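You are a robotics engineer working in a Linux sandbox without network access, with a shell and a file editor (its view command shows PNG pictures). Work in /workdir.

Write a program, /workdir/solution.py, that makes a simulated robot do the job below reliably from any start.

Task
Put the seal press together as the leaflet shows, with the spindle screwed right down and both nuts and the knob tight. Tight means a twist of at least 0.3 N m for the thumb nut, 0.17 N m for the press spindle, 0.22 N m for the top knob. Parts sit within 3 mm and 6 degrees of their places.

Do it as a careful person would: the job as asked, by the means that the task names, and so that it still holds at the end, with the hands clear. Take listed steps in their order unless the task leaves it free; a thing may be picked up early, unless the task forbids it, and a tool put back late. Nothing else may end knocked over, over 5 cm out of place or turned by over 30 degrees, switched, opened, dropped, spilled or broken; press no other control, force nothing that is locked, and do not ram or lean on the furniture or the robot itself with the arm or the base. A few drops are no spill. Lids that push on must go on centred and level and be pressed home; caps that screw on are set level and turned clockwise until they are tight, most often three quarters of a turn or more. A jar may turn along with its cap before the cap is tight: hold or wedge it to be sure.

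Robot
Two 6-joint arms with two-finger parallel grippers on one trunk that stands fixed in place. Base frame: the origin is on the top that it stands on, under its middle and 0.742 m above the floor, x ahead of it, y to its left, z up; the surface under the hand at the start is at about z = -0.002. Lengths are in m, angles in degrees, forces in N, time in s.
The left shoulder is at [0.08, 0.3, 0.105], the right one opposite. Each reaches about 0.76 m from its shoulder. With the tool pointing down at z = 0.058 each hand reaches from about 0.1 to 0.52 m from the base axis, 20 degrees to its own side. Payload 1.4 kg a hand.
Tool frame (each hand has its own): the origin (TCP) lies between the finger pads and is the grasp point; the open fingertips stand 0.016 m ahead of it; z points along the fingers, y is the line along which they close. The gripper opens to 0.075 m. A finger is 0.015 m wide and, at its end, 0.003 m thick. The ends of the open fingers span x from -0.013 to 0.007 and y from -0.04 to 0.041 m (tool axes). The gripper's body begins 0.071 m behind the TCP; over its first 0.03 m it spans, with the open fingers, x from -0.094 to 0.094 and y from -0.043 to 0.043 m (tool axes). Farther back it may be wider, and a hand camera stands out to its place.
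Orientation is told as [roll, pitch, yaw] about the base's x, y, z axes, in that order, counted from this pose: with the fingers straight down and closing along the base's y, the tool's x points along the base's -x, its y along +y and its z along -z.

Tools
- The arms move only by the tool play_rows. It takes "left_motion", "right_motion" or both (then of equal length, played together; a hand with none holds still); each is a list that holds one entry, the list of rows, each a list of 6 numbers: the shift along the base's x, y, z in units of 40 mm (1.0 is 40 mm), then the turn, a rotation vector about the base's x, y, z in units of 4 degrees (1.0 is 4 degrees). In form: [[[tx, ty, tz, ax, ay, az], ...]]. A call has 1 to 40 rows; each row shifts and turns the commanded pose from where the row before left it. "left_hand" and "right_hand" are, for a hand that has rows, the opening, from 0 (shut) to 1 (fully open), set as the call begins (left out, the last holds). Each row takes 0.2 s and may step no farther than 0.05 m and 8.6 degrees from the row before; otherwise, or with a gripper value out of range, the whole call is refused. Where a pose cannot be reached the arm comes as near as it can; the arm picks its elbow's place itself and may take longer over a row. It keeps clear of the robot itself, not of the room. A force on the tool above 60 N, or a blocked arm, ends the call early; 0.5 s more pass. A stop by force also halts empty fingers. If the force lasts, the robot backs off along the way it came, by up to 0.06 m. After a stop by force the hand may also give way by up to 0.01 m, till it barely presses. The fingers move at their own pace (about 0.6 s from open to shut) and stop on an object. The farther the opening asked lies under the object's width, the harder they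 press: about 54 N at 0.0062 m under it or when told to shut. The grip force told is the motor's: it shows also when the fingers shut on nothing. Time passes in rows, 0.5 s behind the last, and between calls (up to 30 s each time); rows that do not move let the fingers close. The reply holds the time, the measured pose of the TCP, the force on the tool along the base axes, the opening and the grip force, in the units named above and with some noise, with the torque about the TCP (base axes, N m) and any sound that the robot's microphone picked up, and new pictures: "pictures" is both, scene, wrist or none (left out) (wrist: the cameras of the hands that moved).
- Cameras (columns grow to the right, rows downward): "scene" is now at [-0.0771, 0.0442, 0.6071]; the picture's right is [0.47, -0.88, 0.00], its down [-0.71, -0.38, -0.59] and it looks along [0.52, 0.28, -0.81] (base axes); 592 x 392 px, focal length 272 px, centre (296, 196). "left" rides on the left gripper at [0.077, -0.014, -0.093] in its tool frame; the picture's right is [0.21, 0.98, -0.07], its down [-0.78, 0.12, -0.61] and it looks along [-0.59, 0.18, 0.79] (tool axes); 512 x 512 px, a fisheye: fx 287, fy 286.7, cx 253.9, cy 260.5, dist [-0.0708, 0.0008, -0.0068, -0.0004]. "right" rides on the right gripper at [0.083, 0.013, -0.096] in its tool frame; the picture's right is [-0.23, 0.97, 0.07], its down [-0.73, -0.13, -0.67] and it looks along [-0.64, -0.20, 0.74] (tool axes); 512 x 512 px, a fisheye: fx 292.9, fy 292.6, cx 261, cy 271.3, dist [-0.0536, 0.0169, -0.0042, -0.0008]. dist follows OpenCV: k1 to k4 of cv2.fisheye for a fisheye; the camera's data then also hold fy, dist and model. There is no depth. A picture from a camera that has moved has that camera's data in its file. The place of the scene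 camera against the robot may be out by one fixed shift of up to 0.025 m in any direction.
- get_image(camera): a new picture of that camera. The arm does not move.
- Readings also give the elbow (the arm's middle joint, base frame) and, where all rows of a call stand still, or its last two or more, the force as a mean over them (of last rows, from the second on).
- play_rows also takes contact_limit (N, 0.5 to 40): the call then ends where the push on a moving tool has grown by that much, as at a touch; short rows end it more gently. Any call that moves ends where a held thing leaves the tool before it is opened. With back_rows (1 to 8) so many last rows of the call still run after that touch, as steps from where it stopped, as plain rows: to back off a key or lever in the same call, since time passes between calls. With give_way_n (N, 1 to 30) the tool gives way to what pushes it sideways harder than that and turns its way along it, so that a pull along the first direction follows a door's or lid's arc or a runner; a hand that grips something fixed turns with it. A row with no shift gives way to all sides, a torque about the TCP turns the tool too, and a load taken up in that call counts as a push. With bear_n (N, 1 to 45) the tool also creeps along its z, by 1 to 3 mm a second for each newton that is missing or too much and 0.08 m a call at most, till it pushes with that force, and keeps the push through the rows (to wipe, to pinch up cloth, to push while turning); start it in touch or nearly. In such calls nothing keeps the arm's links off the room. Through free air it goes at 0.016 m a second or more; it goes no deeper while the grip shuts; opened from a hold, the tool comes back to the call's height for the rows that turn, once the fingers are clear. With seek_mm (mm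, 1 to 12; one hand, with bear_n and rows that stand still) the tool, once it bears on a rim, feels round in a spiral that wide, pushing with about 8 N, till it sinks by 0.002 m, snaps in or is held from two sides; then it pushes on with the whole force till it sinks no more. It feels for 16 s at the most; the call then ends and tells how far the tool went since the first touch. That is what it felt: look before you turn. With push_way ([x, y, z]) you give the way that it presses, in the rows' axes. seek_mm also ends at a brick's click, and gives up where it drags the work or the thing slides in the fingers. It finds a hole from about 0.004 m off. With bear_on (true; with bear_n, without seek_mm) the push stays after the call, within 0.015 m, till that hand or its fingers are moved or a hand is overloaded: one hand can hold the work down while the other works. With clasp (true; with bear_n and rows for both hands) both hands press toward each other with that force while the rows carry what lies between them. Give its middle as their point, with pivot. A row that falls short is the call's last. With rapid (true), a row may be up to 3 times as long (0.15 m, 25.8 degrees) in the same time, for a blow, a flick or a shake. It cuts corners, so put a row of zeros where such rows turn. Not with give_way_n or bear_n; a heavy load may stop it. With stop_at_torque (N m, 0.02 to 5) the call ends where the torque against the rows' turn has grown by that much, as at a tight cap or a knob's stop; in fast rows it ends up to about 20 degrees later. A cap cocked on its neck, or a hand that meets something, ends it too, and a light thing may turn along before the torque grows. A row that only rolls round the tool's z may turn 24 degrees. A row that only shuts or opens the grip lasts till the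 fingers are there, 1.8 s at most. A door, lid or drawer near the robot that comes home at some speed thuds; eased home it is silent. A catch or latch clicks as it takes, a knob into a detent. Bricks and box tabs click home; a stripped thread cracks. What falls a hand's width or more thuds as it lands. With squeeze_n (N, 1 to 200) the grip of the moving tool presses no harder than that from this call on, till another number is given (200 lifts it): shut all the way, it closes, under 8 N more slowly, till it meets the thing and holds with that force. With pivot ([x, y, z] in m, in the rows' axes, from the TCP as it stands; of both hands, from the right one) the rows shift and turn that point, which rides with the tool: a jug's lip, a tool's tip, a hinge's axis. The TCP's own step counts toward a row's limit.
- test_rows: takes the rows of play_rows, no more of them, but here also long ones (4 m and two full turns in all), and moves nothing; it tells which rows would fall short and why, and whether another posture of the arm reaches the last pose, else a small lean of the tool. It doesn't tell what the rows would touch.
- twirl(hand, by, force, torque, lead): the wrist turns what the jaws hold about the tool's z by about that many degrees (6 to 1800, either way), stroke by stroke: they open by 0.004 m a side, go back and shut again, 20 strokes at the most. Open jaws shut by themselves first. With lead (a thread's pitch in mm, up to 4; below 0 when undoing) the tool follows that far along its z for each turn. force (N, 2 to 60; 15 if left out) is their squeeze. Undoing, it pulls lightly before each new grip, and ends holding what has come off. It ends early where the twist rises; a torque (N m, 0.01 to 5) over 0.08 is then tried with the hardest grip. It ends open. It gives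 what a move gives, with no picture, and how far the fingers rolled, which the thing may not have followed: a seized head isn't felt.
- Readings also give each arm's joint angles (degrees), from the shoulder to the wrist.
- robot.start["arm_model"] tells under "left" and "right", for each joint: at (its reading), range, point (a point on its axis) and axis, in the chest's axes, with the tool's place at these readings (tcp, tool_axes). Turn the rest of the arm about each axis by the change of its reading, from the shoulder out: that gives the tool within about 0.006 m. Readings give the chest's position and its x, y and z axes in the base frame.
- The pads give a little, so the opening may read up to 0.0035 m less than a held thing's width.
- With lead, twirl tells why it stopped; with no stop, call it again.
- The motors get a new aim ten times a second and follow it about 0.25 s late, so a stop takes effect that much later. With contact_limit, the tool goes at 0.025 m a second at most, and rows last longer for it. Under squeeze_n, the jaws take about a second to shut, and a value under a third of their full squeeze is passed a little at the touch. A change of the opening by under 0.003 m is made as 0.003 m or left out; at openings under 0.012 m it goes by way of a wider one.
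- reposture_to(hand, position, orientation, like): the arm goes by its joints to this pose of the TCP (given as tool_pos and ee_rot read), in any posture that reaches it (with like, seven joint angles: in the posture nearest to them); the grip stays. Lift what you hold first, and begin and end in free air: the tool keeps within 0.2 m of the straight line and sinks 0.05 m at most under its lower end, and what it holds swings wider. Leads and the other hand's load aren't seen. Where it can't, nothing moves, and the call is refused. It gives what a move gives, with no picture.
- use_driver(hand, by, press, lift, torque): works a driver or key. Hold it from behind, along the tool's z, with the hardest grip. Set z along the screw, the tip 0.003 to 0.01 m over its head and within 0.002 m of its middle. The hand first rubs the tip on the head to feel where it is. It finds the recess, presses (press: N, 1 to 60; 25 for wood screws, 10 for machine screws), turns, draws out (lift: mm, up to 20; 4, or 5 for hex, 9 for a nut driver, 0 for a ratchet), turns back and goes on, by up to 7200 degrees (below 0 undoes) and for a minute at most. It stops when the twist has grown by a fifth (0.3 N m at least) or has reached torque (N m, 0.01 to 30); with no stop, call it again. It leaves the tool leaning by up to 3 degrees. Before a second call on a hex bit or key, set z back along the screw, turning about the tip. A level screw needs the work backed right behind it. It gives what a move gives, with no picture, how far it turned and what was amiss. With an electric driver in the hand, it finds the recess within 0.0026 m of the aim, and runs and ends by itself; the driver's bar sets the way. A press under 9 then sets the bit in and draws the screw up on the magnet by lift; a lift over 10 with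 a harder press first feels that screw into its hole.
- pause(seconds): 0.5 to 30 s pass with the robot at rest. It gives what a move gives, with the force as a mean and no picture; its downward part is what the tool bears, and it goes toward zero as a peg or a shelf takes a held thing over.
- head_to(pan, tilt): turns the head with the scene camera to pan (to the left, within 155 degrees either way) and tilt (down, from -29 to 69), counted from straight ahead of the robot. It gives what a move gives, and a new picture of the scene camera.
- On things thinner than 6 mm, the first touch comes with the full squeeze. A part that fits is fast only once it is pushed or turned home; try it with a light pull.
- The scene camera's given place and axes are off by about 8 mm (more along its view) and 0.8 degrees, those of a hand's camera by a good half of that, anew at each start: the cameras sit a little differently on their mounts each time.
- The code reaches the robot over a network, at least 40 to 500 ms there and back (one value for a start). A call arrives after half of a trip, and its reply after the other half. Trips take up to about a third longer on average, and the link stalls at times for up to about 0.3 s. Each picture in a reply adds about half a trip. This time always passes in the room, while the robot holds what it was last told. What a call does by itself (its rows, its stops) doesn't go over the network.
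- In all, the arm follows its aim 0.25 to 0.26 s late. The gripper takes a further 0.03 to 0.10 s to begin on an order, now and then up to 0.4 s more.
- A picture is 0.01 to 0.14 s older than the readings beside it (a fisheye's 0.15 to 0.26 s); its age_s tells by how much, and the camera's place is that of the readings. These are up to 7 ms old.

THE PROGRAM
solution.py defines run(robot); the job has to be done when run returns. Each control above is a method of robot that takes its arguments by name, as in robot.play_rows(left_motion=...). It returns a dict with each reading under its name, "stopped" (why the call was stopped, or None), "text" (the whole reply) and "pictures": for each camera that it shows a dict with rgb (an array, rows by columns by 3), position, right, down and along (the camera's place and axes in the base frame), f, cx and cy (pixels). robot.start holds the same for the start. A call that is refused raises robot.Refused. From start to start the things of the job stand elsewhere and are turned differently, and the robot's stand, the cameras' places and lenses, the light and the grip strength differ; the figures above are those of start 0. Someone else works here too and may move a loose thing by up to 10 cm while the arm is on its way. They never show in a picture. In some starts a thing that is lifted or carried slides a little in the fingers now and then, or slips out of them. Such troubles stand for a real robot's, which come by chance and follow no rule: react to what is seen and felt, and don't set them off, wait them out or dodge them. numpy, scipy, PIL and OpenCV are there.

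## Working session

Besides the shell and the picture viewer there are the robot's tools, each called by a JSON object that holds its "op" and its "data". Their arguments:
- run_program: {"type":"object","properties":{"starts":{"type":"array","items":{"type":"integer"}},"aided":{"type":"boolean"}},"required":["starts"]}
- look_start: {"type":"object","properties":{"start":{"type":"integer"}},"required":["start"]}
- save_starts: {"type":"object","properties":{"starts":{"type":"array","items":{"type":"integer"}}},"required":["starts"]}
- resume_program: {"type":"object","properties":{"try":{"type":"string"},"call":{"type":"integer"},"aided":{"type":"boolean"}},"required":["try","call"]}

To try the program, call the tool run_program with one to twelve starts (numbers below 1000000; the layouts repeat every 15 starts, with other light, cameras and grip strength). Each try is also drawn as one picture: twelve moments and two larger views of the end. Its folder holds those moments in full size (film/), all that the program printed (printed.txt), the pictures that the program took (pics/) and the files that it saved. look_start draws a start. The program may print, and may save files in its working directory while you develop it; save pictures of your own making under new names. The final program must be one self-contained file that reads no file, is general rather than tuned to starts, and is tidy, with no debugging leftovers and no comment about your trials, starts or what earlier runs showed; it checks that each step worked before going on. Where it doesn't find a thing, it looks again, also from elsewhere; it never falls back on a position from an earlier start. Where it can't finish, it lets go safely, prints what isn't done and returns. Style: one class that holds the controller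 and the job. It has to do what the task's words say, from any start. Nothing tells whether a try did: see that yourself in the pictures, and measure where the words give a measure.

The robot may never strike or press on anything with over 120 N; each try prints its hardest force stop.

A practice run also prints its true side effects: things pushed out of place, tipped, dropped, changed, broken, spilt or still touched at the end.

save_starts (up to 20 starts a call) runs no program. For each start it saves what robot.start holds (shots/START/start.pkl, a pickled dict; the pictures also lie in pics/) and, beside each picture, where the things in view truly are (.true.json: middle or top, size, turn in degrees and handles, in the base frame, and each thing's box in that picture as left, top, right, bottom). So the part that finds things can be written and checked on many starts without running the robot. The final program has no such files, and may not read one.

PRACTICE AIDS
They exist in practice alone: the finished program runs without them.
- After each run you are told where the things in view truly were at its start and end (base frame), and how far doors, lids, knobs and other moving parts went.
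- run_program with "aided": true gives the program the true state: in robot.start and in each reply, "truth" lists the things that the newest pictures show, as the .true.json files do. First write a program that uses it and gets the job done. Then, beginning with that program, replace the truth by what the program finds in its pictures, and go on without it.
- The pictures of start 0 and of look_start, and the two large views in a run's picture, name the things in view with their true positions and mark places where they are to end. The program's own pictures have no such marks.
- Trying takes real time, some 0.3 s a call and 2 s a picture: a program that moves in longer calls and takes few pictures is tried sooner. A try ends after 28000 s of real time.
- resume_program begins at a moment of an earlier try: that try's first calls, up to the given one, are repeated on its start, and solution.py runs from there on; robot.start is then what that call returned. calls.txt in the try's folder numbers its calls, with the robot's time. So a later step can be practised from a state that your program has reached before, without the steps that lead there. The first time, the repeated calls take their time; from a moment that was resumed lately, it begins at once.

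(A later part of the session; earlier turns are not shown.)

```bash
cd /workdir && cat src/60_find.py src/45_parts.py
```

```text
    # ------------------------------------------------------------ finding things

    def unexplained(self, picture):
        """The mask of what is neither the robot nor a thing already found, and the mask of the table in that."""
        mask, eye, backdrop = picture["free"].copy(), self.camera(picture), self.leaflet_and_wall()
        blot(mask, picture, self.furniture, inverse(eye), 2)
        table = blot(mask, picture, self.solids(thing for thing in self.kit if thing.found), inverse(eye), 1).copy()
        rows, columns = np.nonzero(table)
        ways = sight_lines(picture, np.c_[columns, rows]) @ eye[:3, :3].T
        points = eye[:3, 3] - ways * eye[2, 3] / np.minimum(ways[:, 2:], -1e-3)
        table[rows, columns] = self.within(points, 0.85) & (room_between(points[:, None], 0, backdrop[1:]) > 0)
        return mask, blot(table, picture, backdrop[:1], inverse(eye), 2)

    def within(self, points, reach):
        return (np.min([norm(points[:, :2] - arm.foot[:2]) for arm in self.arms], 0) < reach) & (points[:, 0] > -0.12)

    def resting(self, kind, face, points, spins, slope=0):
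        """Poses of a thing that lies on that face with its middle over these points."""
        rest = rescaled(tipped(kind, face, slope), self.size)
        height = self.table_height - min(part.corners[:, 2].min() for part in moved(SHAPES[kind], rest, self.size))
        height += 5.5 * self.mm * (kind == "spindle" and face == 0)
        if kind != "base":
            spots = carry(inverse(self.place(self.base)), points)
            on_base = (np.abs(spots[:, :2]) < np.array([110, 45]) * self.mm).all(1)
            height = height + 14.7 * self.mm * on_base
        return shift(points[:, 0], points[:, 1], height) @ turn(Z, spins) @ rest

    def guesses(self, kind, face, slope, picture, maps, points):
        """The few places among these points where the colours look most like that thing, each with its probes."""
        if not len(points):
            return
        lean, on_side = tipped(kind, face, slope), bool(face % 180 or slope)
        core, probes = ({paint: carry(inverse(lean), tops)
                         for paint, tops in top_points(moved(SHAPES[kind], lean), *extent).items()}
                        for extent in ((0.04 if kind == "base" else 0.021, 10), (0.2, 48)))

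        def score(marks, spots, spin):
            frames = inverse(self.camera(picture)) @ self.resting(kind, face, spots, spin, slope)
            return paint_shares(picture, maps, marks, rescaled(frames, 1 / self.size)).prod(0) ** (1 / len(marks))
        likely = points[np.argsort(-score(core, points, 0))[:1000]]
        spins = [0] if kind in ROUND and not on_side else np.arange(0, 180 * (1 + on_side), 7.5) * DEG
        scores = np.array([score(probes, likely, spin) for spin in spins])
        for _ in range(4):
            spin, index = np.unravel_index(scores.argmax(), scores.shape)
            for flip in (0, np.pi)[:(scores[spin, index] > 0.3) * (1 + on_side)]:
                yield self.resting(kind, face, likely[[index]], spins[spin] + flip, slope)[0], probes
            scores[:, norm(likely - likely[index]) < 0.025] = 0

    def judge(self, kind, picture, maps, free, place, probes):
        """How strongly the picture shows such a thing near that place (0 if it doesn't), with the place and the fit."""
        self.stand_in.kind = kind
        askew = 6 if is_leaning(kind, place) else 1.5
        self.expect(self.stand_in, place, (5, 5, 1.5 + askew, askew, askew, 12 if kind in ROUND else 6))
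        view, own = self.view_of(self.stand_in, picture), np.zeros(len(self.mean), bool)
        own[self.stand_in.slot] = own[self.size_slot] = True
        fit = self.match(picture, SHAPES[kind], lambda state: view(np.where(own, state, self.mean)), free)
        if fit is None or fit.shown < 0.6 or fit.length.sum() < 20:
            return 0, place, fit
        fit.colours = paint_shares(picture, maps, probes, fit.frame[None])[1:, 0]
        spare = fit.score - CLEAR[kind] - (abs(place[2, 2]) < 0.9 and kind != "spindle") * 9 / fit.length.sum()
        merit = (spare + 0.25) * fit.shown * fit.length.sum() * norm(fit.frame[:3, 3]) * np.sqrt(fit.colours.mean())
        return merit * (spare > 0 and fit.colours.min() > 0.22), place, fit

    def discover(self, picture, things):
        """Looks for these things in a picture: anywhere, or round where they last were."""
        (free, table), eye = self.unexplained(picture), self.camera(picture)
        if table.sum() < 2000:
            return
        maps = paint_maps(picture, table, 0.08 * picture["f"] / eye[2, 3])
        grid = np.array(list(product(np.arange(-0.1, 0.85, 0.004), np.arange(-0.9, 0.9, 0.004), [0.01])))
        near = norm(grid - eye[:3, 3]) < max(2.2 * eye[2, 3] - 0.12, 0.33)
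        grid = grid[near & self.within(grid, 0.75 if self.base.found else 0.47)]
        hints = cv2.dilate(np.max([maps[paint] for paint in PAINTS if paint != "polish"], 0) * table, np.ones((5, 5)))
        pixels = project(picture, carry(inverse(eye), grid)).round().astype(int)
        columns, rows = pixels.clip(0, np.subtract(free.shape[::-1], 1)).T
        hints = hints[rows, columns]
        points = grid[np.argsort(-hints)[:min(np.count_nonzero(hints > 0.25), 20000)]]
        for thing in things:
            merit, place, fit = 0, None, None
            faces = FACES[thing.kind] if thing.fallen or thing.kind in ROUND else (0,)
            for slope, face in product((0, 30) if thing.fallen and thing.kind in HEIGHTS else (0,), faces):
                mask, spots = table, points if thing.rest is None else points[norm(points - self.middle(thing)) < 0.15]
                if (thing.kind, face) == ("spindle", 0):  # it stands only in its block
                    blocks = [self.middle(block) for block in self.things if block.kind == "block"]
                    mask, spots = picture["free"], np.array(blocks)
                elif slope:  # it leans on the press
                    mask, spots = picture["free"], grid[norm(grid - self.middle(self.base)) < 0.16]
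                shown = {paint: np.where(free if paint == "hole" else mask, maps[paint], 0.25) for paint in maps}
                for guess in self.guesses(thing.kind, face or 180 * thing.upended, slope, picture, shown, spots):
                    trial = self.judge(thing.kind, picture, shown, free | mask, *guess)
                    if trial[0] > merit:
                        merit, place, fit = trial
            if merit:
                self.welcome(thing, place, picture, fit)
                table &= blot(free, picture, self.solids([thing]), inverse(self.camera(picture)), 1)

    def welcome(self, thing, place, picture, fit):
        """Takes a thing as found, and gives up smaller ones that were only a piece of it."""
        for askew in [0] if thing is self.base else [1.5, 12][int(is_leaning(thing.kind, place)):1 + thing.fallen]:
            if not thing.found:
                self.expect(thing, place, (60, 60, askew, askew, askew, 20))
                thing.found = self.take_in(thing, picture, fit)
        for other in self.things:
            if (KIT.index(other.kind) > KIT.index(thing.kind) and not other.fitted
                    and room_between(self.middle(other)[None, None], 0, self.solids([thing]))[0] < 0.003):
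                other.found, other.rest = False, None

    def review(self, picture):
        self.sight_all(picture, 0.3 if picture["arm"] else 2)
        if not all(thing.found for thing in self.kit):
            self.discover(picture, [thing for thing in self.kit if not thing.found])

    # ------------------------------------------------------------ viewpoints

    def overview(self, pan):
        for arm in self.arms:
            self.park(arm)
        self.call("head_to", pan=pan, tilt=53)
        return self.develop(self.reply["pictures"]["scene"])

    def view(self, arm, point, height, roll=0, tilt=0):
        """A picture of a point from about that height above it, with the hand turned about so."""
        bearing = heading(point - arm.foot)
        rolls, tilts, backs, ups = np.array(list(product(np.arange(-100, 101, 25) * DEG, np.arange(0, 46, 15) * DEG,
                                                         (-0.1, -0.04, 0, 0.05, 0.1, 0.2), (0, 0.04)))).T
        frames = shift(*point) @ shift(z=height + ups) @ turn(Z, bearing) @ shift(-backs)
        tools = frames @ turn(Y, -tilts) @ turn(Z, rolls) @ DOWN
        postures = self.posture(arm, tools)
        sights = unit(carry(inverse(tools), [point])[:, 0] - arm.lens[:3, 3])
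        cost = (np.abs(rolls - roll) + np.abs(tilts - tilt) + 4 * np.abs(backs) + 5 * ups
                + 8 * np.maximum(norm(sights - unit(np.array([-0.3, 0, 1]))) - 0.2, 0))
        cost[joint_room(postures) < 2 * DEG] = np.inf
        order = np.argsort(cost)[:min(100, np.isfinite(cost).sum())]
        margin = 0.02 if arm.lessons > 2 else 0.035
        if len(order):
            order = order[self.clearance(arm, postures[order], self.obstacles(arm), FULL_OPENING) > margin]
        if not len(order):
            raise RuntimeError("there is no place to look from")
        self.travel(arm, postures[order[0]], None if arm.held else FULL_OPENING)
        return self.look(arm)

    def arm_for(self, point):
        """The working arm, unless the point is much nearer to the other and far from it."""
        return min(self.arms, key=lambda arm: max(norm((point - arm.foot)[:2]), 0.64 * (arm is not self.worker)))

    def train(self, arm):
        """Learns an arm's errors from five good views of the base."""
        for roll, tilt in zip((0, -75, -50, 25, 75, 25, -25, 50, -50, 0), (0, 0, 30, 30, 0, 0, 15, 15, 0, 30)):
            if arm.lessons < 5:
                picture = self.view(arm, self.middle(self.base), 0.16, roll * DEG, tilt * DEG)
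                self.sight_fingers(picture)
                if self.sight(self.base, picture):
                    self.sight_parts(picture)
                    arm.lessons += 1
        if arm.lessons < 3:
            raise RuntimeError(f"the {arm.hand} hand's camera does not show the base")

    def lookouts(self, hint):
        """Pictures from more and more places, beginning round a point."""
        spots = [carry(shift(*arm.foot[:2]) @ turn(Z, bearing * DEG), X * radius)
                 for arm, radius, bearing in product(self.arms, (0.2, 0.52), (-45, 0, 45))]
        for count, point in enumerate([hint, *sorted(spots, key=lambda spot: norm(spot - hint))]):
            if count % 4 == 1:
                yield self.overview((0, 20, -20)[count // 4])
            with suppress(RuntimeError):
                yield self.view(self.arm_for(point), point, 0.16, (0, 50, -50)[count % 3] * DEG)

    def survey(self):
        """Finds the base, the leaflet and the loose things, and gets to know the arm that is nearer to the base."""
        for pan in (0, 25, -25, 0):
            picture = self.overview(pan)
            self.discover(picture, [self.base])
            if self.base.found:
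                break
            self.base.rest = None
        else:
            raise RuntimeError("the base of the press is not to be seen")
        self.place_leaflet(picture)
        self.discover(picture, self.kit[1:])
        self.worker = min(self.arms, key=lambda arm: norm(arm.foot - self.middle(self.base)))
        self.train(self.worker)
        self.place_leaflet(picture)
        pictures = self.lookouts(self.tool(self.worker, self.worker.parking)[:3, 3] * [1, 1, 0])
        while len(self.things) < len(self.kit) and (picture := next(pictures, None)):
            self.review(picture)

    def place_leaflet(self, picture):
        """Finds the leaflet, and takes the room behind it as walled off."""
        base = self.place(self.base)
        facing = turn(Z, np.pi * (base[:2, 1] @ (base - self.camera(picture))[:2, 3] < 0))
        front, width = find_leaflet(picture, inverse(self.camera(picture)) @ base @ facing)
        corners = [(x, y, z) for x in (-500, 500) for y, z in ((0, 0), (0, 15), (360, 632), (460, 0))]
        wall = box("wall", 4000, 2000, -100, 1500, 0, 1000 + (front[1, 3] + 0.45 * width) / MM, 500)
        self.backdrop = moved([solid("paper", corners, 40)], facing @ front, width) + moved([wall], facing)

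    def locate(self, thing):
        """Finds a loose part, and looks at it from close by till two pictures in a row agree on how it lies."""
        pictures = self.lookouts(self.middle(self.base if thing.rest is None else thing) * [1, 1, 0])
        for attempt in range(24):
            if thing.found or attempt == 0 and thing.rest is not None:
                place, known, thing.found = self.place(thing), thing.found, False
                arm = self.arm_for(self.middle(thing))
                self.train(arm)
                picture = self.view(arm, self.middle(thing), 0.09, (0, 50, -50)[attempt % 3] * DEG)
                self.review(picture)
                if not thing.found and thing.rest is not None:
                    thing.found = bool(self.sight(thing, picture, CLEAR[thing.kind]))
                if known and thing.found and (norm((self.place(thing) - place)[:3, 2:].T) < (0.4, 0.04)).all():
                    return
            if not thing.found and (picture := next(pictures, None)):
                for other in self.kit:
                    if attempt and (other is thing or (thing.kind, other.kind) == ("spindle", "block")):
                        other.found, other.rest = False, None
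                self.review(picture)
        raise RuntimeError(f"the {thing.kind} is not to be found")


# ---------------------------------------------------------------- the parts (in mm, for a kit of size 1)

def part(grip, width, seat, gates, squeeze=200, pitch=0, twist=0):
    """grip: height at which it is held. seat and gates: height of its foot when it is home, and where it may catch on
    the way there. twist: what counts as tight (N m)."""
    return Record(grip=grip, width=width, seat=seat, gates=gates, squeeze=squeeze, pitch=pitch, twist=twist)


PARTS = {
    "die": part(16, 40, 16, (22,)),
    "sleeve": part(25, 25, 22, (109, 84), squeeze=20),
    "plate": part(20, 42, 42, (95, 70)),
    "bridge": part(10, 36, 84, (109,)),
    "nut": part(11, 27.2, 102, (109,), pitch=1.25, twist=0.3),
    "spindle": part(41, 31, 76, (106,), pitch=2, twist=0.17),
    "fly arm": part(8.5, 26, 127, (143, 135)),
    "knob": part(17.5, 29, 136, (143,), pitch=1.25, twist=0.22),
}
STEPS = (("die", 0), ("sleeve", -62), ("sleeve", 62), ("plate", 0), ("bridge", 0), ("nut", -62), ("nut", 62),
         ("spindle", 0), ("fly arm", 0), ("knob", 0))
MIDDLES = {"base": 0, "block": 17.5 * MM, **{kind: PARTS[kind].grip * MM for kind in PARTS}}
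KIT = ("base", "bridge", "fly arm", "plate", "block", "die", "sleeve", "sleeve", "knob", "nut", "nut", "spindle")
FACES = {"spindle": (90, 0), "sleeve": (0, 90), "knob": (0, 68, 90), "nut": (0, 90, 180), "die": (0, 90),
         "plate": (0, 90, 180), "bridge": (0, 90, 180), "fly arm": (0, 80, 180, 106)}  # how far it may lie tipped over
HEIGHTS = {"plate": 34, "bridge": 22.3, "fly arm": 10}  # of the long parts, at their middles
CLEAR = {**dict.fromkeys(KIT, 0.7),  # how much of its outline has to show for a thing to count as found
         "spindle": 0.52, "block": 0.6, "bridge": 0.62, "plate": 0.66}
CAPS = ("nut", "knob")  # they stay on only once their thread has caught
SPINDLE_THREAD = 16  # the spindle rests less than this above its seat before it is screwed in
HOME_WITHIN = 0.0028
ENDS = {"plate": (-66, 66), "bridge": (-66, 66), "fly arm": (-82, 82)}
HOSTS = {"spindle": "bridge", "fly arm": "spindle", "knob": "spindle"}
SEARCH = [0.75 * MM * n ** 0.65 * np.array([np.cos(2.4 * n), np.sin(2.4 * n)]) for n in (0, *range(15))]  # a spiral


def tipped(kind, face, slope=0):
    """The pose of a thing, from its middle, that has tipped over that far. Long things roll about their length,
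    and slope where they lean on something."""
    return turn(Y, slope * DEG) @ turn(Y if kind in ROUND else X, face * DEG) @ shift(z=-MIDDLES[kind])


def is_leaning(kind, place):
    return kind in HEIGHTS and abs(place[2, 0]) > 0.12
```

```bash
cd /workdir && cat src/50_core.py
```

```text
# ---------------------------------------------------------------- the controller and the job

class SealPress:
    """Trouble that a step can't get over is raised as RuntimeError."""

    def __init__(self, robot):
        self.robot, self.reply = robot, robot.start
        self.mean, self.doubt = np.zeros(0), np.zeros((0, 0))
        self.size_slot, self.table_slot = self.unknown([0.05], 1), self.unknown([0.006], -0.003)
        self.head = Record(shift=self.unknown([0.014] * 3), mount=self.unknown([0.008, 0.008, 0.012] + [0.8 * DEG] * 3))
        self.arms = [self.new_arm(hand) for hand in HANDS]
        self.kit, self.stand_in = [self.new_thing(kind) for kind in KIT], self.new_thing(None)
        self.base, self.worker = self.kit[0], None
        self.done, self.snags, self.backdrop, self.furniture = set(), [], [], list(NECK)
        for arm in self.arms:
            x, y = arm.foot[:2] / MM
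            self.furniture += [box("robot", 76, 204, -20, 22, x, y, 20), lathe("robot", [(48, 0), (48, 70)], x, y, 12),
                               lathe("robot", [(62, 70), (62, 145)], x, y, 12)]

    # ------------------------------------------------------------ the estimate (an iterated Kalman filter)

    def unknown(self, spread, value=0):
        slot = slice(len(self.mean), len(self.mean) + len(spread))
        self.mean, self.doubt = np.pad(self.mean, (0, len(spread))), np.pad(self.doubt, (0, len(spread)))
        self.forget(slot, spread)
        self.mean[slot] = value
        return slot

    def forget(self, slot, spread, kept=0.0):
        self.mean[slot] *= kept
        self.doubt[slot] *= kept
        self.doubt[:, slot] *= kept
        self.doubt[slot, slot] += (1 - kept ** 2) * np.diag(np.square(spread))

    def linearise(self, function):
        values = function(self.mean + np.eye(len(self.mean) + 1, len(self.mean), -1) * 1e-6)
        return values[0], (values[1:] - values[0]).T / 1e-6

    def learn(self, miss, noise, gate=np.inf):
        """Takes in that miss(state) is zero within the noise, unless that is too unlikely."""
        before = self.mean
        for _ in range(3):
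            value, slopes = self.linearise(miss)
            value = value + slopes @ (before - self.mean)
            expected = slopes @ self.doubt @ slopes.T + noise
            gain = np.linalg.solve(expected, slopes @ self.doubt).T
            self.mean = before - gain @ value
        if value @ np.linalg.solve(expected, value) > gate:
            self.mean = before
            return False
        rest = np.eye(len(before)) - gain @ slopes
        self.doubt = rest @ self.doubt @ rest.T + gain @ noise @ gain.T
        return True

    @property
    def size(self):
        return self.mean[self.size_slot][0]

    @property
    def mm(self):
        """One millimetre of the shapes, at the size of this kit."""
        return self.size * MM

    @property
    def table_height(self):
        return self.mean[self.table_slot][0]

    @property
    def things(self):
        """All that has been seen. A thing that isn't found any more counts as lying where it last was."""
        return [thing for thing in self.kit if thing.rest is not None]

    def the(self, kind):
        return self.kit[KIT.index(kind)]

    def new_thing(self, kind):
        """rest: its pose on its support, once it has been seen. trail: the places where it has lain."""
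        return Record(kind=kind, slot=self.unknown(np.zeros(6)), rest=None, trail=[],
                      found=False, fitted=False, fallen=False, upended=False)

    def new_arm(self, hand):
        """aim: the posture last commanded. side: the way in which each joint last moved."""
        told = told_tool(self.reply, hand)
        foot = np.array(self.reply["chest position"]) + [*self.reply["arm_model"][hand]["point"][0][:2], 0]
        joints = solve_joints(shift(*-foot) @ told)
        arm = Record(hand=hand, foot=foot, joints=joints, aim=joints, side=np.zeros(6), held=None, width=FULL_OPENING,
                     lens=inverse(told) @ told_camera(self.reply["pictures"][hand]), lessons=0,
                     parking=PARKING * [np.sign(foot[1]), 1, 1, 1, 1, 1],
                     offset=self.unknown(np.array([0.7, 1, 1, 5, 1.5, 1.5]) * DEG), shift=self.unknown([0.03] * 3),
                     give=self.unknown(np.array([0, 0.08, 0.15, 0.5, 1, 0]) * DEG,
                                       np.array([0, 0.07, 0.2, 0.7, 1.5, 0]) * DEG),
                     play=self.unknown([0.07 * DEG] * 6), drift=self.unknown([0.12 * DEG] * 6),
                     mount=self.unknown([0.004] * 3 + [0.45 * DEG] * 3))
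        home = skeleton(HOME)[-1][:3, 3] + foot
        self.learn(lambda state: self.tool(arm, HOME, state)[..., :3, 3] - home, np.eye(3) * 0.005 ** 2)
        return arm

    def joint_errors(self, arm, joints, state):
        return (state[..., arm.offset] + state[..., arm.drift] + state[..., arm.give] * weight_torques(joints)
                - state[..., arm.play] * arm.side)

    def links(self, arm, joints, state):
        foot = pose(position=arm.foot + state[..., arm.shift])
        return [foot @ frame for frame in skeleton(joints + self.joint_errors(arm, joints, state))]

    def tool(self, arm, joints=None, state=None):
        """Where the tool truly is when the joints read so."""
        return self.links(arm, arm.joints if joints is None else joints, self.mean if state is None else state)[-1]

    def posture(self, arm, tool):
        """What the joints have to read for the tool truly to be there."""
        joints = solve_joints(shift(*-arm.foot - self.mean[arm.shift]) @ tool)
        return joints - self.joint_errors(arm, joints - self.mean[arm.offset], self.mean)

    def nearest_posture(self, arm, tool):
        """The same within the joints' ranges: the tool leans, if it must, rather than miss its place."""
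        leans = np.outer(np.arange(29) ** 2 * 0.04 * DEG, (1, -1)).ravel()
        axis = turn(Z, heading(tool[:3, 3] - arm.foot))[:3, 1]
        options = self.posture(arm, pose((turn(axis, leans) @ tool)[:, :3, :3], tool[:3, 3]))
        allowed = options.clip(*LIMITS)
        return allowed[(np.abs(allowed - options)[:, 1:4].sum(1) + 0.1 * np.abs(leans)).argmin()]

    def camera(self, picture, state=None):
        state, arm = self.mean if state is None else state, picture["arm"]
        if arm is None:
            return pose(position=state[..., self.head.shift]) @ nudge(told_camera(picture), state[..., self.head.mount])
        return nudge(self.tool(arm, picture["joints"], state) @ arm.lens, state[..., arm.mount])

    def support(self, thing, state):
        """The frame that a thing moves with: a hand's, the base's or the table's."""
        for arm in self.arms:
            if arm.held is thing:
                return self.tool(arm, state=state)
        return self.place(self.base, state) if thing.fitted else shift(z=state[..., self.table_slot][..., 0])

    def place(self, thing, state=None):
        state = self.mean if state is None else state
        return self.support(thing, state) @ nudge(thing.rest, state[..., thing.slot])

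    def expect(self, thing, place, spread):
        """From now on the thing is thought to be there, give or take spread (mm and degrees, in its support's axes)."""
        thing.rest = inverse(self.support(thing, self.mean)) @ place
        self.forget(thing.slot, np.zeros(6))
        back, pivot = thing.rest[:3, :3].T, Z * MIDDLES[thing.kind]
        steps = np.block([[back, np.cross(pivot, back.T).T], [0 * back, back]]) * spread * ([MM] * 3 + [DEG] * 3)
        self.doubt[thing.slot, thing.slot] = steps @ steps.T

    def middle(self, thing):
        return carry(self.place(thing), Z * MIDDLES[thing.kind] * self.size)

    def solids(self, things):
        return [part for thing in things for part in moved(SHAPES[thing.kind], self.place(thing), self.size)]

    def leaflet_and_wall(self):
        return self.backdrop and moved(self.backdrop, self.place(self.base))

    # ------------------------------------------------------------ looking

    def fingers(self, arm):
        return [part for side, shape in FINGERS.items() for part in moved(shape, shift(y=side * arm.width / 2))]

    def limbs(self, arm, joints):
        frames = self.links(arm, joints, self.mean)
        return [part for link, shape in LIMBS.items() for part in moved(shape, frames[link])]

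    def develop(self, shot, arm=None):
        """A picture, brightened if it is dim, with its linear light and a mask of what the robot doesn't hide."""
        rgb = cv2.convertScaleAbs(shot["rgb"], alpha=130 / np.clip(np.percentile(shot["rgb"].mean(2), 70), 80, 130))
        light = cv2.GaussianBlur((rgb / np.float32(160)) ** 2.2, (0, 0), 0.7)
        picture = dict(shot, rgb=rgb, arm=arm, light=light, joints=arm and arm.joints)
        picture["lit"] = np.pad(np.ones(np.subtract(light.shape[:2], 6), np.uint8), 3)
        if arm:
            rim = project(picture, (turn(Z, np.arange(90) * 4 * DEG) @ turn(Y, 63 * DEG))[:, :3, 2])
            picture["lit"] &= cv2.fillConvexPoly(0 * picture["lit"], rim.astype(np.int32), 1)
        picture["free"] = picture["lit"].copy()
        for other in self.arms:
            shape = moved(self.fingers(arm) + PALM, self.tool(arm)) if other is arm else self.limbs(other, other.joints)
            blot(picture["free"], picture, shape, inverse(self.camera(picture)))
        return picture

    def look(self, arm):
        self.follow(arm, [arm.aim], pictures="wrist")
        return self.develop(self.reply["pictures"][arm.hand], arm)

    def sight_fingers(self, picture):
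        """Learns how the camera sits on the hand."""
        arm = picture["arm"]

        def view(state):
            return inverse(nudge(arm.lens, state[..., arm.mount]))
        fit = self.match(picture, self.fingers(arm), view, picture["lit"])
        if fit and fit.score > 0.55:
            self.learn(lambda state: gap(fit.frame, view(state)), self.fit_noise(fit, 0.004) * 3, 40)

    def match(self, picture, shape, view, free, around=()):
        """The best fit of a shape near where view(state) expects it in the camera's axes."""
        frame = prior = view(self.mean)
        slopes = self.linearise(lambda state: gap(prior, view(state)))[1]
        doubt = slopes @ self.doubt @ slopes.T + np.diag(np.square([0.3 * MM] * 3 + [0.15 * DEG] * 3))
        marks, random = outline(shape, inverse(prior)[:3, 3], around), np.random.default_rng(0)
        edges = find_edges(picture, marks, prior, 2, free)
        if edges is None:
            return None
        blur = np.sqrt(np.percentile(((edges.slopes @ doubt) * edges.slopes).sum(1), 80))
        shares, reaches = ((2, 0.4, 0.1), (8, 5, 3)) if blur > 4 else ((2,), (4, 3))
        for share in shares:
            count = int(np.clip(share * blur ** 2 / 2, 3 * len(shares), 60))
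            steps = random.multivariate_normal(np.zeros(6), share * doubt, count)
            steps[0] = 0
            fits = [fit_outline(picture, marks, nudge(frame, step), prior, 4 * doubt, reaches, free) for step in steps]
            if not any(fits):
                return None
            frame = max(filter(None, fits), key=lambda fit: fit.support.sum() * fit.score).frame
            marks = outline(shape, inverse(frame)[:3, 3], around)
        return fit_outline(picture, marks, frame, prior, 9 * doubt, (3, 2, 2), free)

    @staticmethod
    def fit_noise(fit, size_error):
        sight = inverse(fit.frame)[:3, 3] * size_error
        noise = 2 * np.linalg.inv(fit.knowledge + np.eye(6)) + np.diag(np.square([0.1 * MM] * 3 + [0.05 * DEG] * 3))
        noise[:3, :3] += np.outer(sight, sight)
        return noise

    def view_of(self, thing, picture):
        """For a state, the pose in the camera's axes that a thing of size 1 would need to look like this one."""
        return lambda state: rescaled(inverse(self.camera(picture, state)) @ self.place(thing, state),
                                      1 / state[..., self.size_slot])

    def take_in(self, thing, picture, fit):
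        view, noise = self.view_of(thing, picture), self.fit_noise(fit, 0.008 if thing.kind in ROUND else 0.002)
        return self.learn(lambda state: gap(fit.frame, view(state)), noise, 40)

    def trace(self, thing, picture):
        """The fit of a thing's outline near where it is expected, or None if it is hidden."""
        others = self.solids(other for other in self.kit if other.found and other is not thing)
        others += self.leaflet_and_wall()
        around = moved(others, rescaled(inverse(self.place(thing)), 1 / self.size), 1 / self.size)
        fit = self.match(picture, SHAPES[thing.kind], self.view_of(thing, picture), picture["free"], around)
        return fit if fit and fit.shown > 0.3 and fit.length.sum() > (40 if picture["arm"] else 20) else None

    def sight(self, thing, picture, least=None):
        """Looks for a thing where it is expected and learns from it. Tells whether it is there; None if hidden."""
        fit = self.trace(thing, picture)
        return fit and bool(fit.score > (least or 0.8 * CLEAR[thing.kind])) and self.take_in(thing, picture, fit)

    def sight_parts(self, picture, reach=0.3):
        """Sights what lies near the camera. A loose thing that isn't at its place no longer counts as found."""
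        eye, held = self.camera(picture)[:3, 3], picture["arm"] and picture["arm"].held
        for thing in self.kit[1:]:
            if thing.found and thing is not held and norm(self.middle(thing) - eye) < reach:
                thing.found = self.sight(thing, picture) is not False or thing.fitted

    def sight_all(self, picture, reach=0.3):
        if norm(self.middle(self.base) - self.camera(picture)[:3, 3]) < reach + 0.15:
            self.sight(self.base, picture)
        self.sight_parts(picture, reach)

    # ------------------------------------------------------------ moving

    def call(self, name, **arguments):
        try:
            self.reply = getattr(self.robot, name)(**arguments)
        except self.robot.Refused as refusal:
            raise RuntimeError(f"the robot refused a call ({refusal})") from refusal
        for arm in self.arms:
            joints = solve_joints(shift(*-arm.foot) @ told_tool(self.reply, arm.hand)) - PLAY * arm.side
            if norm(joints - arm.joints) > 0.1 * DEG:
                self.forget(arm.drift, [0.12 * DEG] * 6, 0.85 * np.exp(-norm(joints - arm.joints)))
            arm.joints, arm.width = joints, self.reply[arm.hand + "_grip_width"]

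    def follow(self, arm, path, opening=None, **options):
        """Plays one row for each posture. A joint that turns back is sent across its dead band at once."""
        aims = [arm.aim + DEAD_BAND * arm.side]
        for joints in path:
            arm.side = np.clip(arm.side + (joints - arm.aim) / (0.04 * DEG), -1, 1)
            arm.aim = joints
            aims.append(joints + DEAD_BAND * arm.side)
        tools = skeleton(np.array(aims))[-1]
        turns = Rotation.from_matrix((tools[1:] @ inverse(tools[:-1]))[:, :3, :3]).as_rotvec()
        rows = []
        for row in np.c_[np.diff(tools[:, :3, 3], axis=0) / 0.04, turns / (4 * DEG)]:
            count = int(max(norm(row[:3]) / 1.24, norm(row[3:]) / 2.14) / (3 if options.get("rapid") else 1)) + 1
            rows += [(row / count).tolist()] * count
        if opening is not None:
            options[arm.hand + "_hand"] = float(np.clip(opening / FULL_OPENING, 0, 1))
        for first in range(0, len(rows), 40):
            self.call("play_rows", **{arm.hand + "_motion": [rows[first:first + 40]]}, **options)
            if self.reply["stopped"]:
                arm.aim = arm.joints
                return False
        return True

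    def line(self, arm, goal, stride=0.3):
        """Postures along the straight way from the present aim to a pose of the tool."""
        start = self.tool(arm, arm.aim)
        tools = nudge(start, np.linspace(0, 1, 7)[1:, None] * gap(start, goal))
        return spread_rows([arm.aim, *(self.nearest_posture(arm, tool) for tool in tools)], stride)

    def glide(self, arm, path, opening=None, rows=40):
        """Follows a path that ought to be free, so many rows at a time. If the hand meets something, it backs off."""
        path = np.vstack([arm.aim, path])
        for first in range(1, len(path), rows):
            stop = None if self.follow(arm, path[first:first + rows], opening) else self.reply["stopped"]
            if norm(self.reply[arm.hand + "_force"]) > BLOCKED:
                stop = "met something"
                self.follow(arm, spread_rows([arm.aim, path[max(norm(path - arm.joints).argmin() - 2, 0)]], 0.4))
            if stop:
                raise RuntimeError(f"the {arm.hand} arm {stop}")
        arm.aim = arm.joints

    def close_in(self, arm, goal):
        self.glide(arm, self.line(arm, goal, 0.13), rows=2)

    def move_by(self, arm, way):
        self.glide(arm, self.line(arm, shift(*way) @ self.tool(arm)))

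    def grip(self, arm, opening, squeeze=200):
        self.follow(arm, [arm.aim], opening, squeeze_n=squeeze)

    def body(self, arm, path, width):
        """Beads that cover the arm at each posture, and their radii."""
        frames = self.links(arm, np.asarray(path), self.mean)
        finger_beads = FINGER_BEADS + [0, width / 2, 0, 0]
        lens = nudge(arm.lens, self.mean[arm.mount]) @ shift(z=-0.008)
        hand_beads = np.vstack([HAND_BEADS, finger_beads, finger_beads * [1, -1, 1, 1], [*lens[:3, 3], 0.019]])
        groups = {**ARM_BEADS, 6: hand_beads}
        return (np.concatenate([carry(frames[link], group[:, :3]) for link, group in groups.items()], 1),
                np.concatenate([group[:, 3] for group in groups.values()]))

    def obstacles(self, arm, *spared):
        """The solids that an arm has to keep off while the other is parked; the table is the last."""
        things = (thing for thing in self.things if not any(thing is free for free in (arm.held, *spared)))
        other = self.other(arm)
        return [*self.furniture, *self.leaflet_and_wall(), *self.limbs(other, other.parking), *self.solids(things),
                *moved(TABLE, shift(z=self.table_height))]

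    def other(self, arm):
        return self.arms[arm is self.arms[0]]

    def clearance(self, arm, path, obstacles, width=None):
        points, radii = self.body(arm, path, arm.width if width is None else width)
        if arm.held:
            load = np.vstack([part.points[::9] for part in self.solids([arm.held])])
            load = carry(self.tool(arm, np.asarray(path)) @ inverse(self.tool(arm)), load)
            points, radii = np.concatenate([points, load], 1), np.pad(radii, (0, load.shape[1]))
        return room_between(points, radii, obstacles)

    def travel(self, arm, goal, opening=None):
        """Goes to a posture by the shortest of some ways that keeps well clear of everything."""
        if goal is not arm.parking:
            self.park(self.other(arm))
        start, obstacles, width = arm.aim, self.obstacles(arm), max(arm.width, opening or 0)
        routes = [[start, goal]]
        for height, radius in product((0.24, 0.3, 0.36, 0.42), (0.5, 0.36, 0.27, 0.18)):
            first, second = hoist(start, height, radius), hoist(goal, height, radius)
            routes += [[start, *stops, goal] for stops in ([first], [second], [first, second])
                       if joint_room(np.array(stops)).min() > -DEG]
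        best, best_spare = None, -np.inf
        for route in sorted(routes, key=lambda route: norm(np.diff(route, axis=0)[:, :4]).sum()):
            path = np.vstack([start, spread_rows(route, 0.35)])
            room = self.clearance(arm, path, obstacles, width)
            along = np.arange(len(path)) * 0.002
            wanted = np.minimum(0.025, np.minimum(0.7 * room[0] + along, 0.7 * room[-1] + along[::-1]))
            spare = (room - wanted)[1:].min()
            if spare > best_spare:
                best, best_spare = route, spare
            if spare >= 0:
                break
        if best_spare < -0.02:
            raise RuntimeError("no clear way for the arm")
        stride, rows = (0.25, 2) if best_spare < 0 or min(room[[0, -1]]) < 0.004 else (0.7 if arm.held else 1, 40)
        self.glide(arm, spread_rows(best, stride), opening, rows)
        if np.abs(arm.joints - goal).max() > 4 * DEG:
            self.glide(arm, spread_rows([arm.aim, goal], 0.4))

    def park(self, arm):
        if np.abs(arm.joints - arm.parking).max() > 6 * DEG:
            self.travel(arm, arm.parking)

    def settle(self, arm, goal, way=-Z):
        """Goes to a pose nearby so that every joint ends ready to move on along way, without slack."""
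        behind = 0.8 * min(way @ (self.tool(arm) - goal)[:3, 3], 0)
        abreast, joints, onward = (self.nearest_posture(arm, shift(*along * way) @ goal) for along in (behind, 0, 0.01))
        side = np.where(np.abs(onward - joints) > 0.1 * DEG, np.sign(onward - joints), np.where(arm.side < 0, -1, 1))
        back = joints - side * 1.5 * DEAD_BAND
        corners = [arm.aim, abreast, back] if behind < -0.008 else [arm.aim, back]
        self.glide(arm, np.clip([*spread_rows(corners, 0.2), back, (back + joints) / 2, joints], *LIMITS))
```

```bash
cd /workdir && sed -n 255,490p src/70_job.py
```

```text
    def turn_over(self, thing, legs):
        arm = self.worker
        self.reach_for(arm, thing, inverse(self.place(thing)) @ legs[0][0])
        aside = shift(*(self.tool(arm) - legs[0][0])[:2, 3])
        for squeeze, tools in zip((14, 40), legs):
            self.grip(arm, 0, squeeze)
            postures = [self.nearest_posture(arm, tool) for tool in aside @ tools]
            self.glide(arm, spread_rows([arm.aim, *postures], 0.3), rows=3)
        self.grip(arm, arm.width + 0.008)
        self.move_by(arm, -0.035 * self.tool(arm)[:3, 2])
        self.lose(thing, self.place(thing))

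    def slides(self, arm, thing, moves):
        """Those of the moves (a shift and a swing) for which there is room on the table, each with its number and its
        course. Those come first that leave the part easiest to take, and not where it has lain before."""
        place, centre, shares, options = self.place(thing), shift(*self.middle(thing)), np.linspace(0, 1, 6), []
        grasps = self.grasps(thing.kind, place)[0]
        grasps = grasps[::5] if len(grasps) > 100 else grasps
        for index, (way, swing) in enumerate(moves):
            course = pose(position=np.outer(shares, way)) @ centre @ turn(Z, shares * swing) @ inverse(centre)
            places = course @ place
            room = self.room_for(arm, thing, places)
            if room.min() > min(room[0], 0.003) - 0.003:
                ease = min(self.rate_grasps(arm, thing, places[-1], grasps).min(), 10)
                reaches = norm((places[-1] @ grasps @ inverse(HAND))[:, :2, 3] - arm.foot[:2])
                strain = 60 * max(reaches.min() - 0.38, 0.3 - reaches.mean(), 0)
                tried = sum(norm(spot - self.middle(thing) - way) < 0.025 for spot in thing.trail)
                options.append((ease + strain + 2 * tried + 20 * norm(way) + 0.9 * abs(swing), index, course))
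        return [option[1:] for option in sorted(options)]

    def compass(self):
        return (self.place(self.base) @ turn(Z, np.arange(12) * 30 * DEG))[:, :3, 0]

    def drag(self, thing):
        """Draws a long part by one of its ends to a better place, and tells whether that could be done."""
        if thing.kind in ROUND:
            return False
        arm, place = self.arm_for(self.middle(thing)), self.place(thing)
        grasps, opening = self.grasps(thing.kind, place)[0], PARTS[thing.kind].width * self.mm + 0.02
        tools = shift(z=0.003) @ np.vstack([place @ shift(end * self.mm) @ grasps for end in ENDS[thing.kind]])
        moves = [(length * way, swing) for way, length, swing in product(self.compass(), (0.04, 0.1), (0, -0.6, 0.6))]
        for index, course in self.slides(arm, thing, [(0 * X, 0), *moves]):
            if index == 0:
                break
            cost = sum(self.rate(arm, motion @ tools, 0.04 * Z, opening, thing) for motion in course[[0, 3, 5]])
            if np.isfinite(cost).any():
                first, *onward = course @ tools[(cost + 8 * tools[:, 2, 2]).argmin()]
                self.travel(arm, self.posture(arm, shift(z=0.04) @ first), opening)
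                self.close_in(arm, first)
                self.grip(arm, 0, 30)
                for tool in onward:
                    self.close_in(arm, tool)
                self.grip(arm, opening)
                self.move_by(arm, 0.04 * Z)
                self.expect(thing, course[-1] @ place, (6, 6, 1, 1, 1, 6))
                return True
        return False

    def shoves(self, arm, thing):
        """Points at which to push a part and how far, the best first."""
        place = self.place(thing)
        level = turn(Z, heading(place[:, 0]))[:3]
        if thing.kind in ROUND:
            pushes = [(0, length * way) for way, length in product(self.compass(), (0.04, 0.1))]
        else:
            pushes = [(end, length * level[:, axis]) for end, axis in ((-1, 1), (1, 1), (0, 1), (0, 0))
                      for length in (-0.06, -0.04, 0.04, 0.06)]
        moves = [(push / (1 + abs(end)), end * push @ level[:, 1] / 0.09) for end, push in pushes]
        for index, _ in self.slides(arm, thing, moves):
            end, push = pushes[index]
            point = self.middle(thing) + 0.045 * end * place[:3, 0]
            yield point + ((carry(place, self.rim(thing)) - point) @ unit(push)).min() * unit(push), push

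    def shove(self, thing):
        """Pushes a part to a better place, with the fingers as a fork, and tells whether that could be done."""
        heights = (0.009, 0.02) if self.middle(thing)[2] > 0.019 else (0.009,)
        veers, tilts, rolls, backs, heights = np.array(list(product(
            np.array([-120, -60, -25, 0, 25, 60, 120]) * DEG, np.array([8, 22, 35, 45, 55]) * DEG,
            np.arange(4) * np.pi / 2, (0.012, 0.02, 0.03, 0.045), heights))).T
        for arm in sorted(self.arms, key=lambda arm: arm is not self.arm_for(self.middle(thing))):
            for point, push in self.shoves(arm, thing):
                tips, leans = point - backs[:, None] * unit(push), heading(point - arm.foot) + veers
                tools = (shift(*tips[:, :2].T, self.table_height + heights) @ turn(Z, leans) @ turn(Y, -tilts)
                         @ turn(Z, heading(push) + rolls - leans) @ DOWN @ shift(z=-0.014))
                pushes = push + backs[:, None] * unit(push)
                cost = self.rate(arm, tools, 0.045 * Z, FORK)
                cost += 3 * tilts + 2 * np.abs(np.sin(rolls)) + 100 * heights + 30 * backs
                for share in (0.35, 0.7, 1):
                    if (good := np.isfinite(cost)).any():
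                        onward = shift(*share * pushes[good].T) @ tools[good]
                        cost[good] += self.rate(arm, onward, 0.045 * Z * (share == 1), FORK, thing)
                if np.isfinite(cost).any():
                    tool, push = tools[cost.argmin()], pushes[cost.argmin()]
                    self.travel(arm, self.posture(arm, shift(z=0.045) @ tool), FORK)
                    self.close_in(arm, tool)
                    self.close_in(arm, shift(*push) @ tool)
                    self.move_by(arm, 0.045 * Z)
                    return True
        return False

    def is_overhung(self, thing, reach=0.1):
        """Whether this is the knob, and it lies under where the fly arm goes."""
        return thing.kind == "knob" and thing.rest is not None and norm(self.spot(thing)[:2, 3]) < reach

    def uncover(self, thing):
        """Takes the fly arm off again if it overhangs a part, and tells whether it did."""
        fly_arm = self.the("fly arm")
        if not (fly_arm.fitted and self.is_overhung(thing, 0.16)):
            return False
        self.done.discard(("fly arm", 0))
        self.seize_again(fly_arm, 0)
        self.move_by(self.worker, 0.015 * Z)
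        self.recover()
        return True

    def make_ready(self, thing, x):
        """Gets a part to lie so that the working hand can take it and fit it, and gives the grasp for that."""
        for _ in range(8):
            self.locate(thing)
            thing.trail.append(self.middle(thing))
            grasp = self.choose_grasp(thing, self.place(thing), x)
            if grasp is not None and not self.is_overhung(thing):
                return grasp
            if legs := self.turning(thing, self.place(thing)):
                self.turn_over(thing, legs)
            elif move := self.staging(thing, x):
                arm, grasp, goal = move
                self.train(arm)
                self.sight_all(self.view(arm, self.middle(thing), 0.09))
                self.take(arm, thing, grasp)
                self.put_down(arm, goal)
                thing.upended = False
            elif not (self.drag(thing) or self.shove(thing) or self.uncover(thing)):
                break
        raise RuntimeError(f"the {thing.kind} can't be taken")

    def prepare(self, thing, x):
        """Does all that needs a free hand before a part is taken, and gives the grasp."""
        if thing.kind == "fly arm" and self.is_overhung(self.the("knob")):
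            self.make_ready(self.the("knob"), 0)
        grasp = self.make_ready(thing, x)
        if thing.kind == "fly arm":
            self.find_square()
        elif thing.kind == "knob" and len(thing.trail) > 1:  # the fly arm lies loose while the hand works near it
            self.fit(self.the("fly arm"), 0)
            grasp = self.make_ready(thing, x)
        return grasp

    # ------------------------------------------------------------ fitting a part

    def hold(self, arm):
        """The pose of the tool in the axes of what it holds."""
        return inverse(self.place(arm.held)) @ self.tool(arm)

    def hand_for(self, arm, spot):
        """The pose of the tool that puts what it holds at a pose given in the base's axes."""
        return self.place(self.base) @ spot @ self.hold(arm)

    def spot(self, thing):
        return inverse(self.place(self.base)) @ self.place(thing)

    def inspect(self, arm):
        picture = self.look(arm)
        self.sight_load(arm, picture)
        self.sight_all(picture, 0.22)

    def hover(self, arm, spot, tolerance, looks):
        """Brings the held part to a pose given in the base's axes."""
        for attempt in range(looks + 2):
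            self.settle(arm, self.hand_for(arm, spot))
            if attempt < looks:
                self.inspect(arm)
            miss = gap(spot, self.spot(arm.held))
            if norm(miss[:2]) + (0 if arm.held.kind in ROUND else 0.03 * abs(miss[5])) < tolerance * (1 + attempt / 4):
                break
        arm.friction = self.reply[arm.hand + "_force"][2]

    def push(self, arm):
        """How hard the hand presses down, beyond what it read in free air."""
        return self.reply[arm.hand + "_force"][2] - arm.friction

    def lower(self, arm, height, stride=0.08):
        """Aims the held part straight at a height over the base's foot, and tells how far it stays above that."""
        aim = self.tool(arm, arm.aim)
        lead = aim[2, 3] - self.tool(arm)[2, 3]
        self.follow(arm, self.line(arm, shift(z=height - self.spot(arm.held)[2, 3] - lead) @ aim, stride))
        self.check_grip(arm)
        return self.spot(arm.held)[2, 3] - height

    def sink(self, arm, goal, step=0.002):
        """Lowers the held part step by step to a height, and tells whether nothing held it up."""
        start = self.spot(arm.held)[2, 3]
        heights = np.linspace(start, goal, max(int((start - goal) / step), 0) + 2)[1:]
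        return all(self.lower(arm, height, 25 * step) < 0.003 and self.push(arm) < 6 for height in heights)

    def stir(self, arm, twist):
        """Moves the held part round in a small circle and to and fro about its axis."""
        phase = np.linspace(0, 2 * np.pi, 10)[1:]
        size = np.r_[np.ones(8), 0] * 0.8 * MM
        centre, circle = shift(*self.middle(arm.held)), shift(size * np.cos(phase), size * np.sin(phase))
        moves = circle @ centre @ turn(Z, twist * np.sin(phase)) @ inverse(centre)
        self.follow(arm, self.posture(arm, moves @ self.tool(arm, arm.aim)))

    def pass_gate(self, arm, seat, gate):
        """Gets the held part past a rim at that height, by light taps round where the cameras show it.
        Gives the seat as it was felt."""
        for attempt, offset in enumerate(SEARCH):
            self.hover(arm, shift(*offset, gate + 0.004 - seat[2, 3]) @ seat, 0.7 * MM, (2, 1, 0, 0)[attempt % 4])
            self.sink(arm, gate - 0.005)
            if self.spot(arm.held)[2, 3] > gate - 0.003:
                self.stir(arm, 8 * DEG if arm.held.kind == "fly arm" else DEG)
                self.sink(arm, gate - 0.005)
            if self.spot(arm.held)[2, 3] < gate - 0.003:
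                return shift(*offset) @ seat
            self.lower(arm, gate + 0.004)
            arm.aim = arm.joints
        raise RuntimeError(f"the {arm.held.kind} does not go on")

    def push_home(self, arm, seat):
        """Lowers the held part as far as it goes. Where it binds, it is stirred and centred anew in turn."""
        for attempt in range(7):
            if self.sink(arm, seat[2, 3] + 0.003, 0.005):
                self.sink(arm, seat[2, 3] - 0.005)
            height = (self.spot(arm.held) - seat)[2, 3]
            if height < 0.002 + attempt * 0.4 * MM:
                return
            if attempt % 2:
                self.hover(arm, shift(z=height + 0.002) @ seat, 0.7 * MM, 1)
            else:
                self.stir(arm, DEG)

    def bring(self, thing, x, grasp):
        """Carries the held part over its seat, and gives that seat."""
        arm, part, seats = self.worker, PARTS[thing.kind], self.seats(thing.kind, x)
        as_held, as_planned = (self.rate_seats(thing, seats, hold) for hold in (self.hold(arm), grasp))
```

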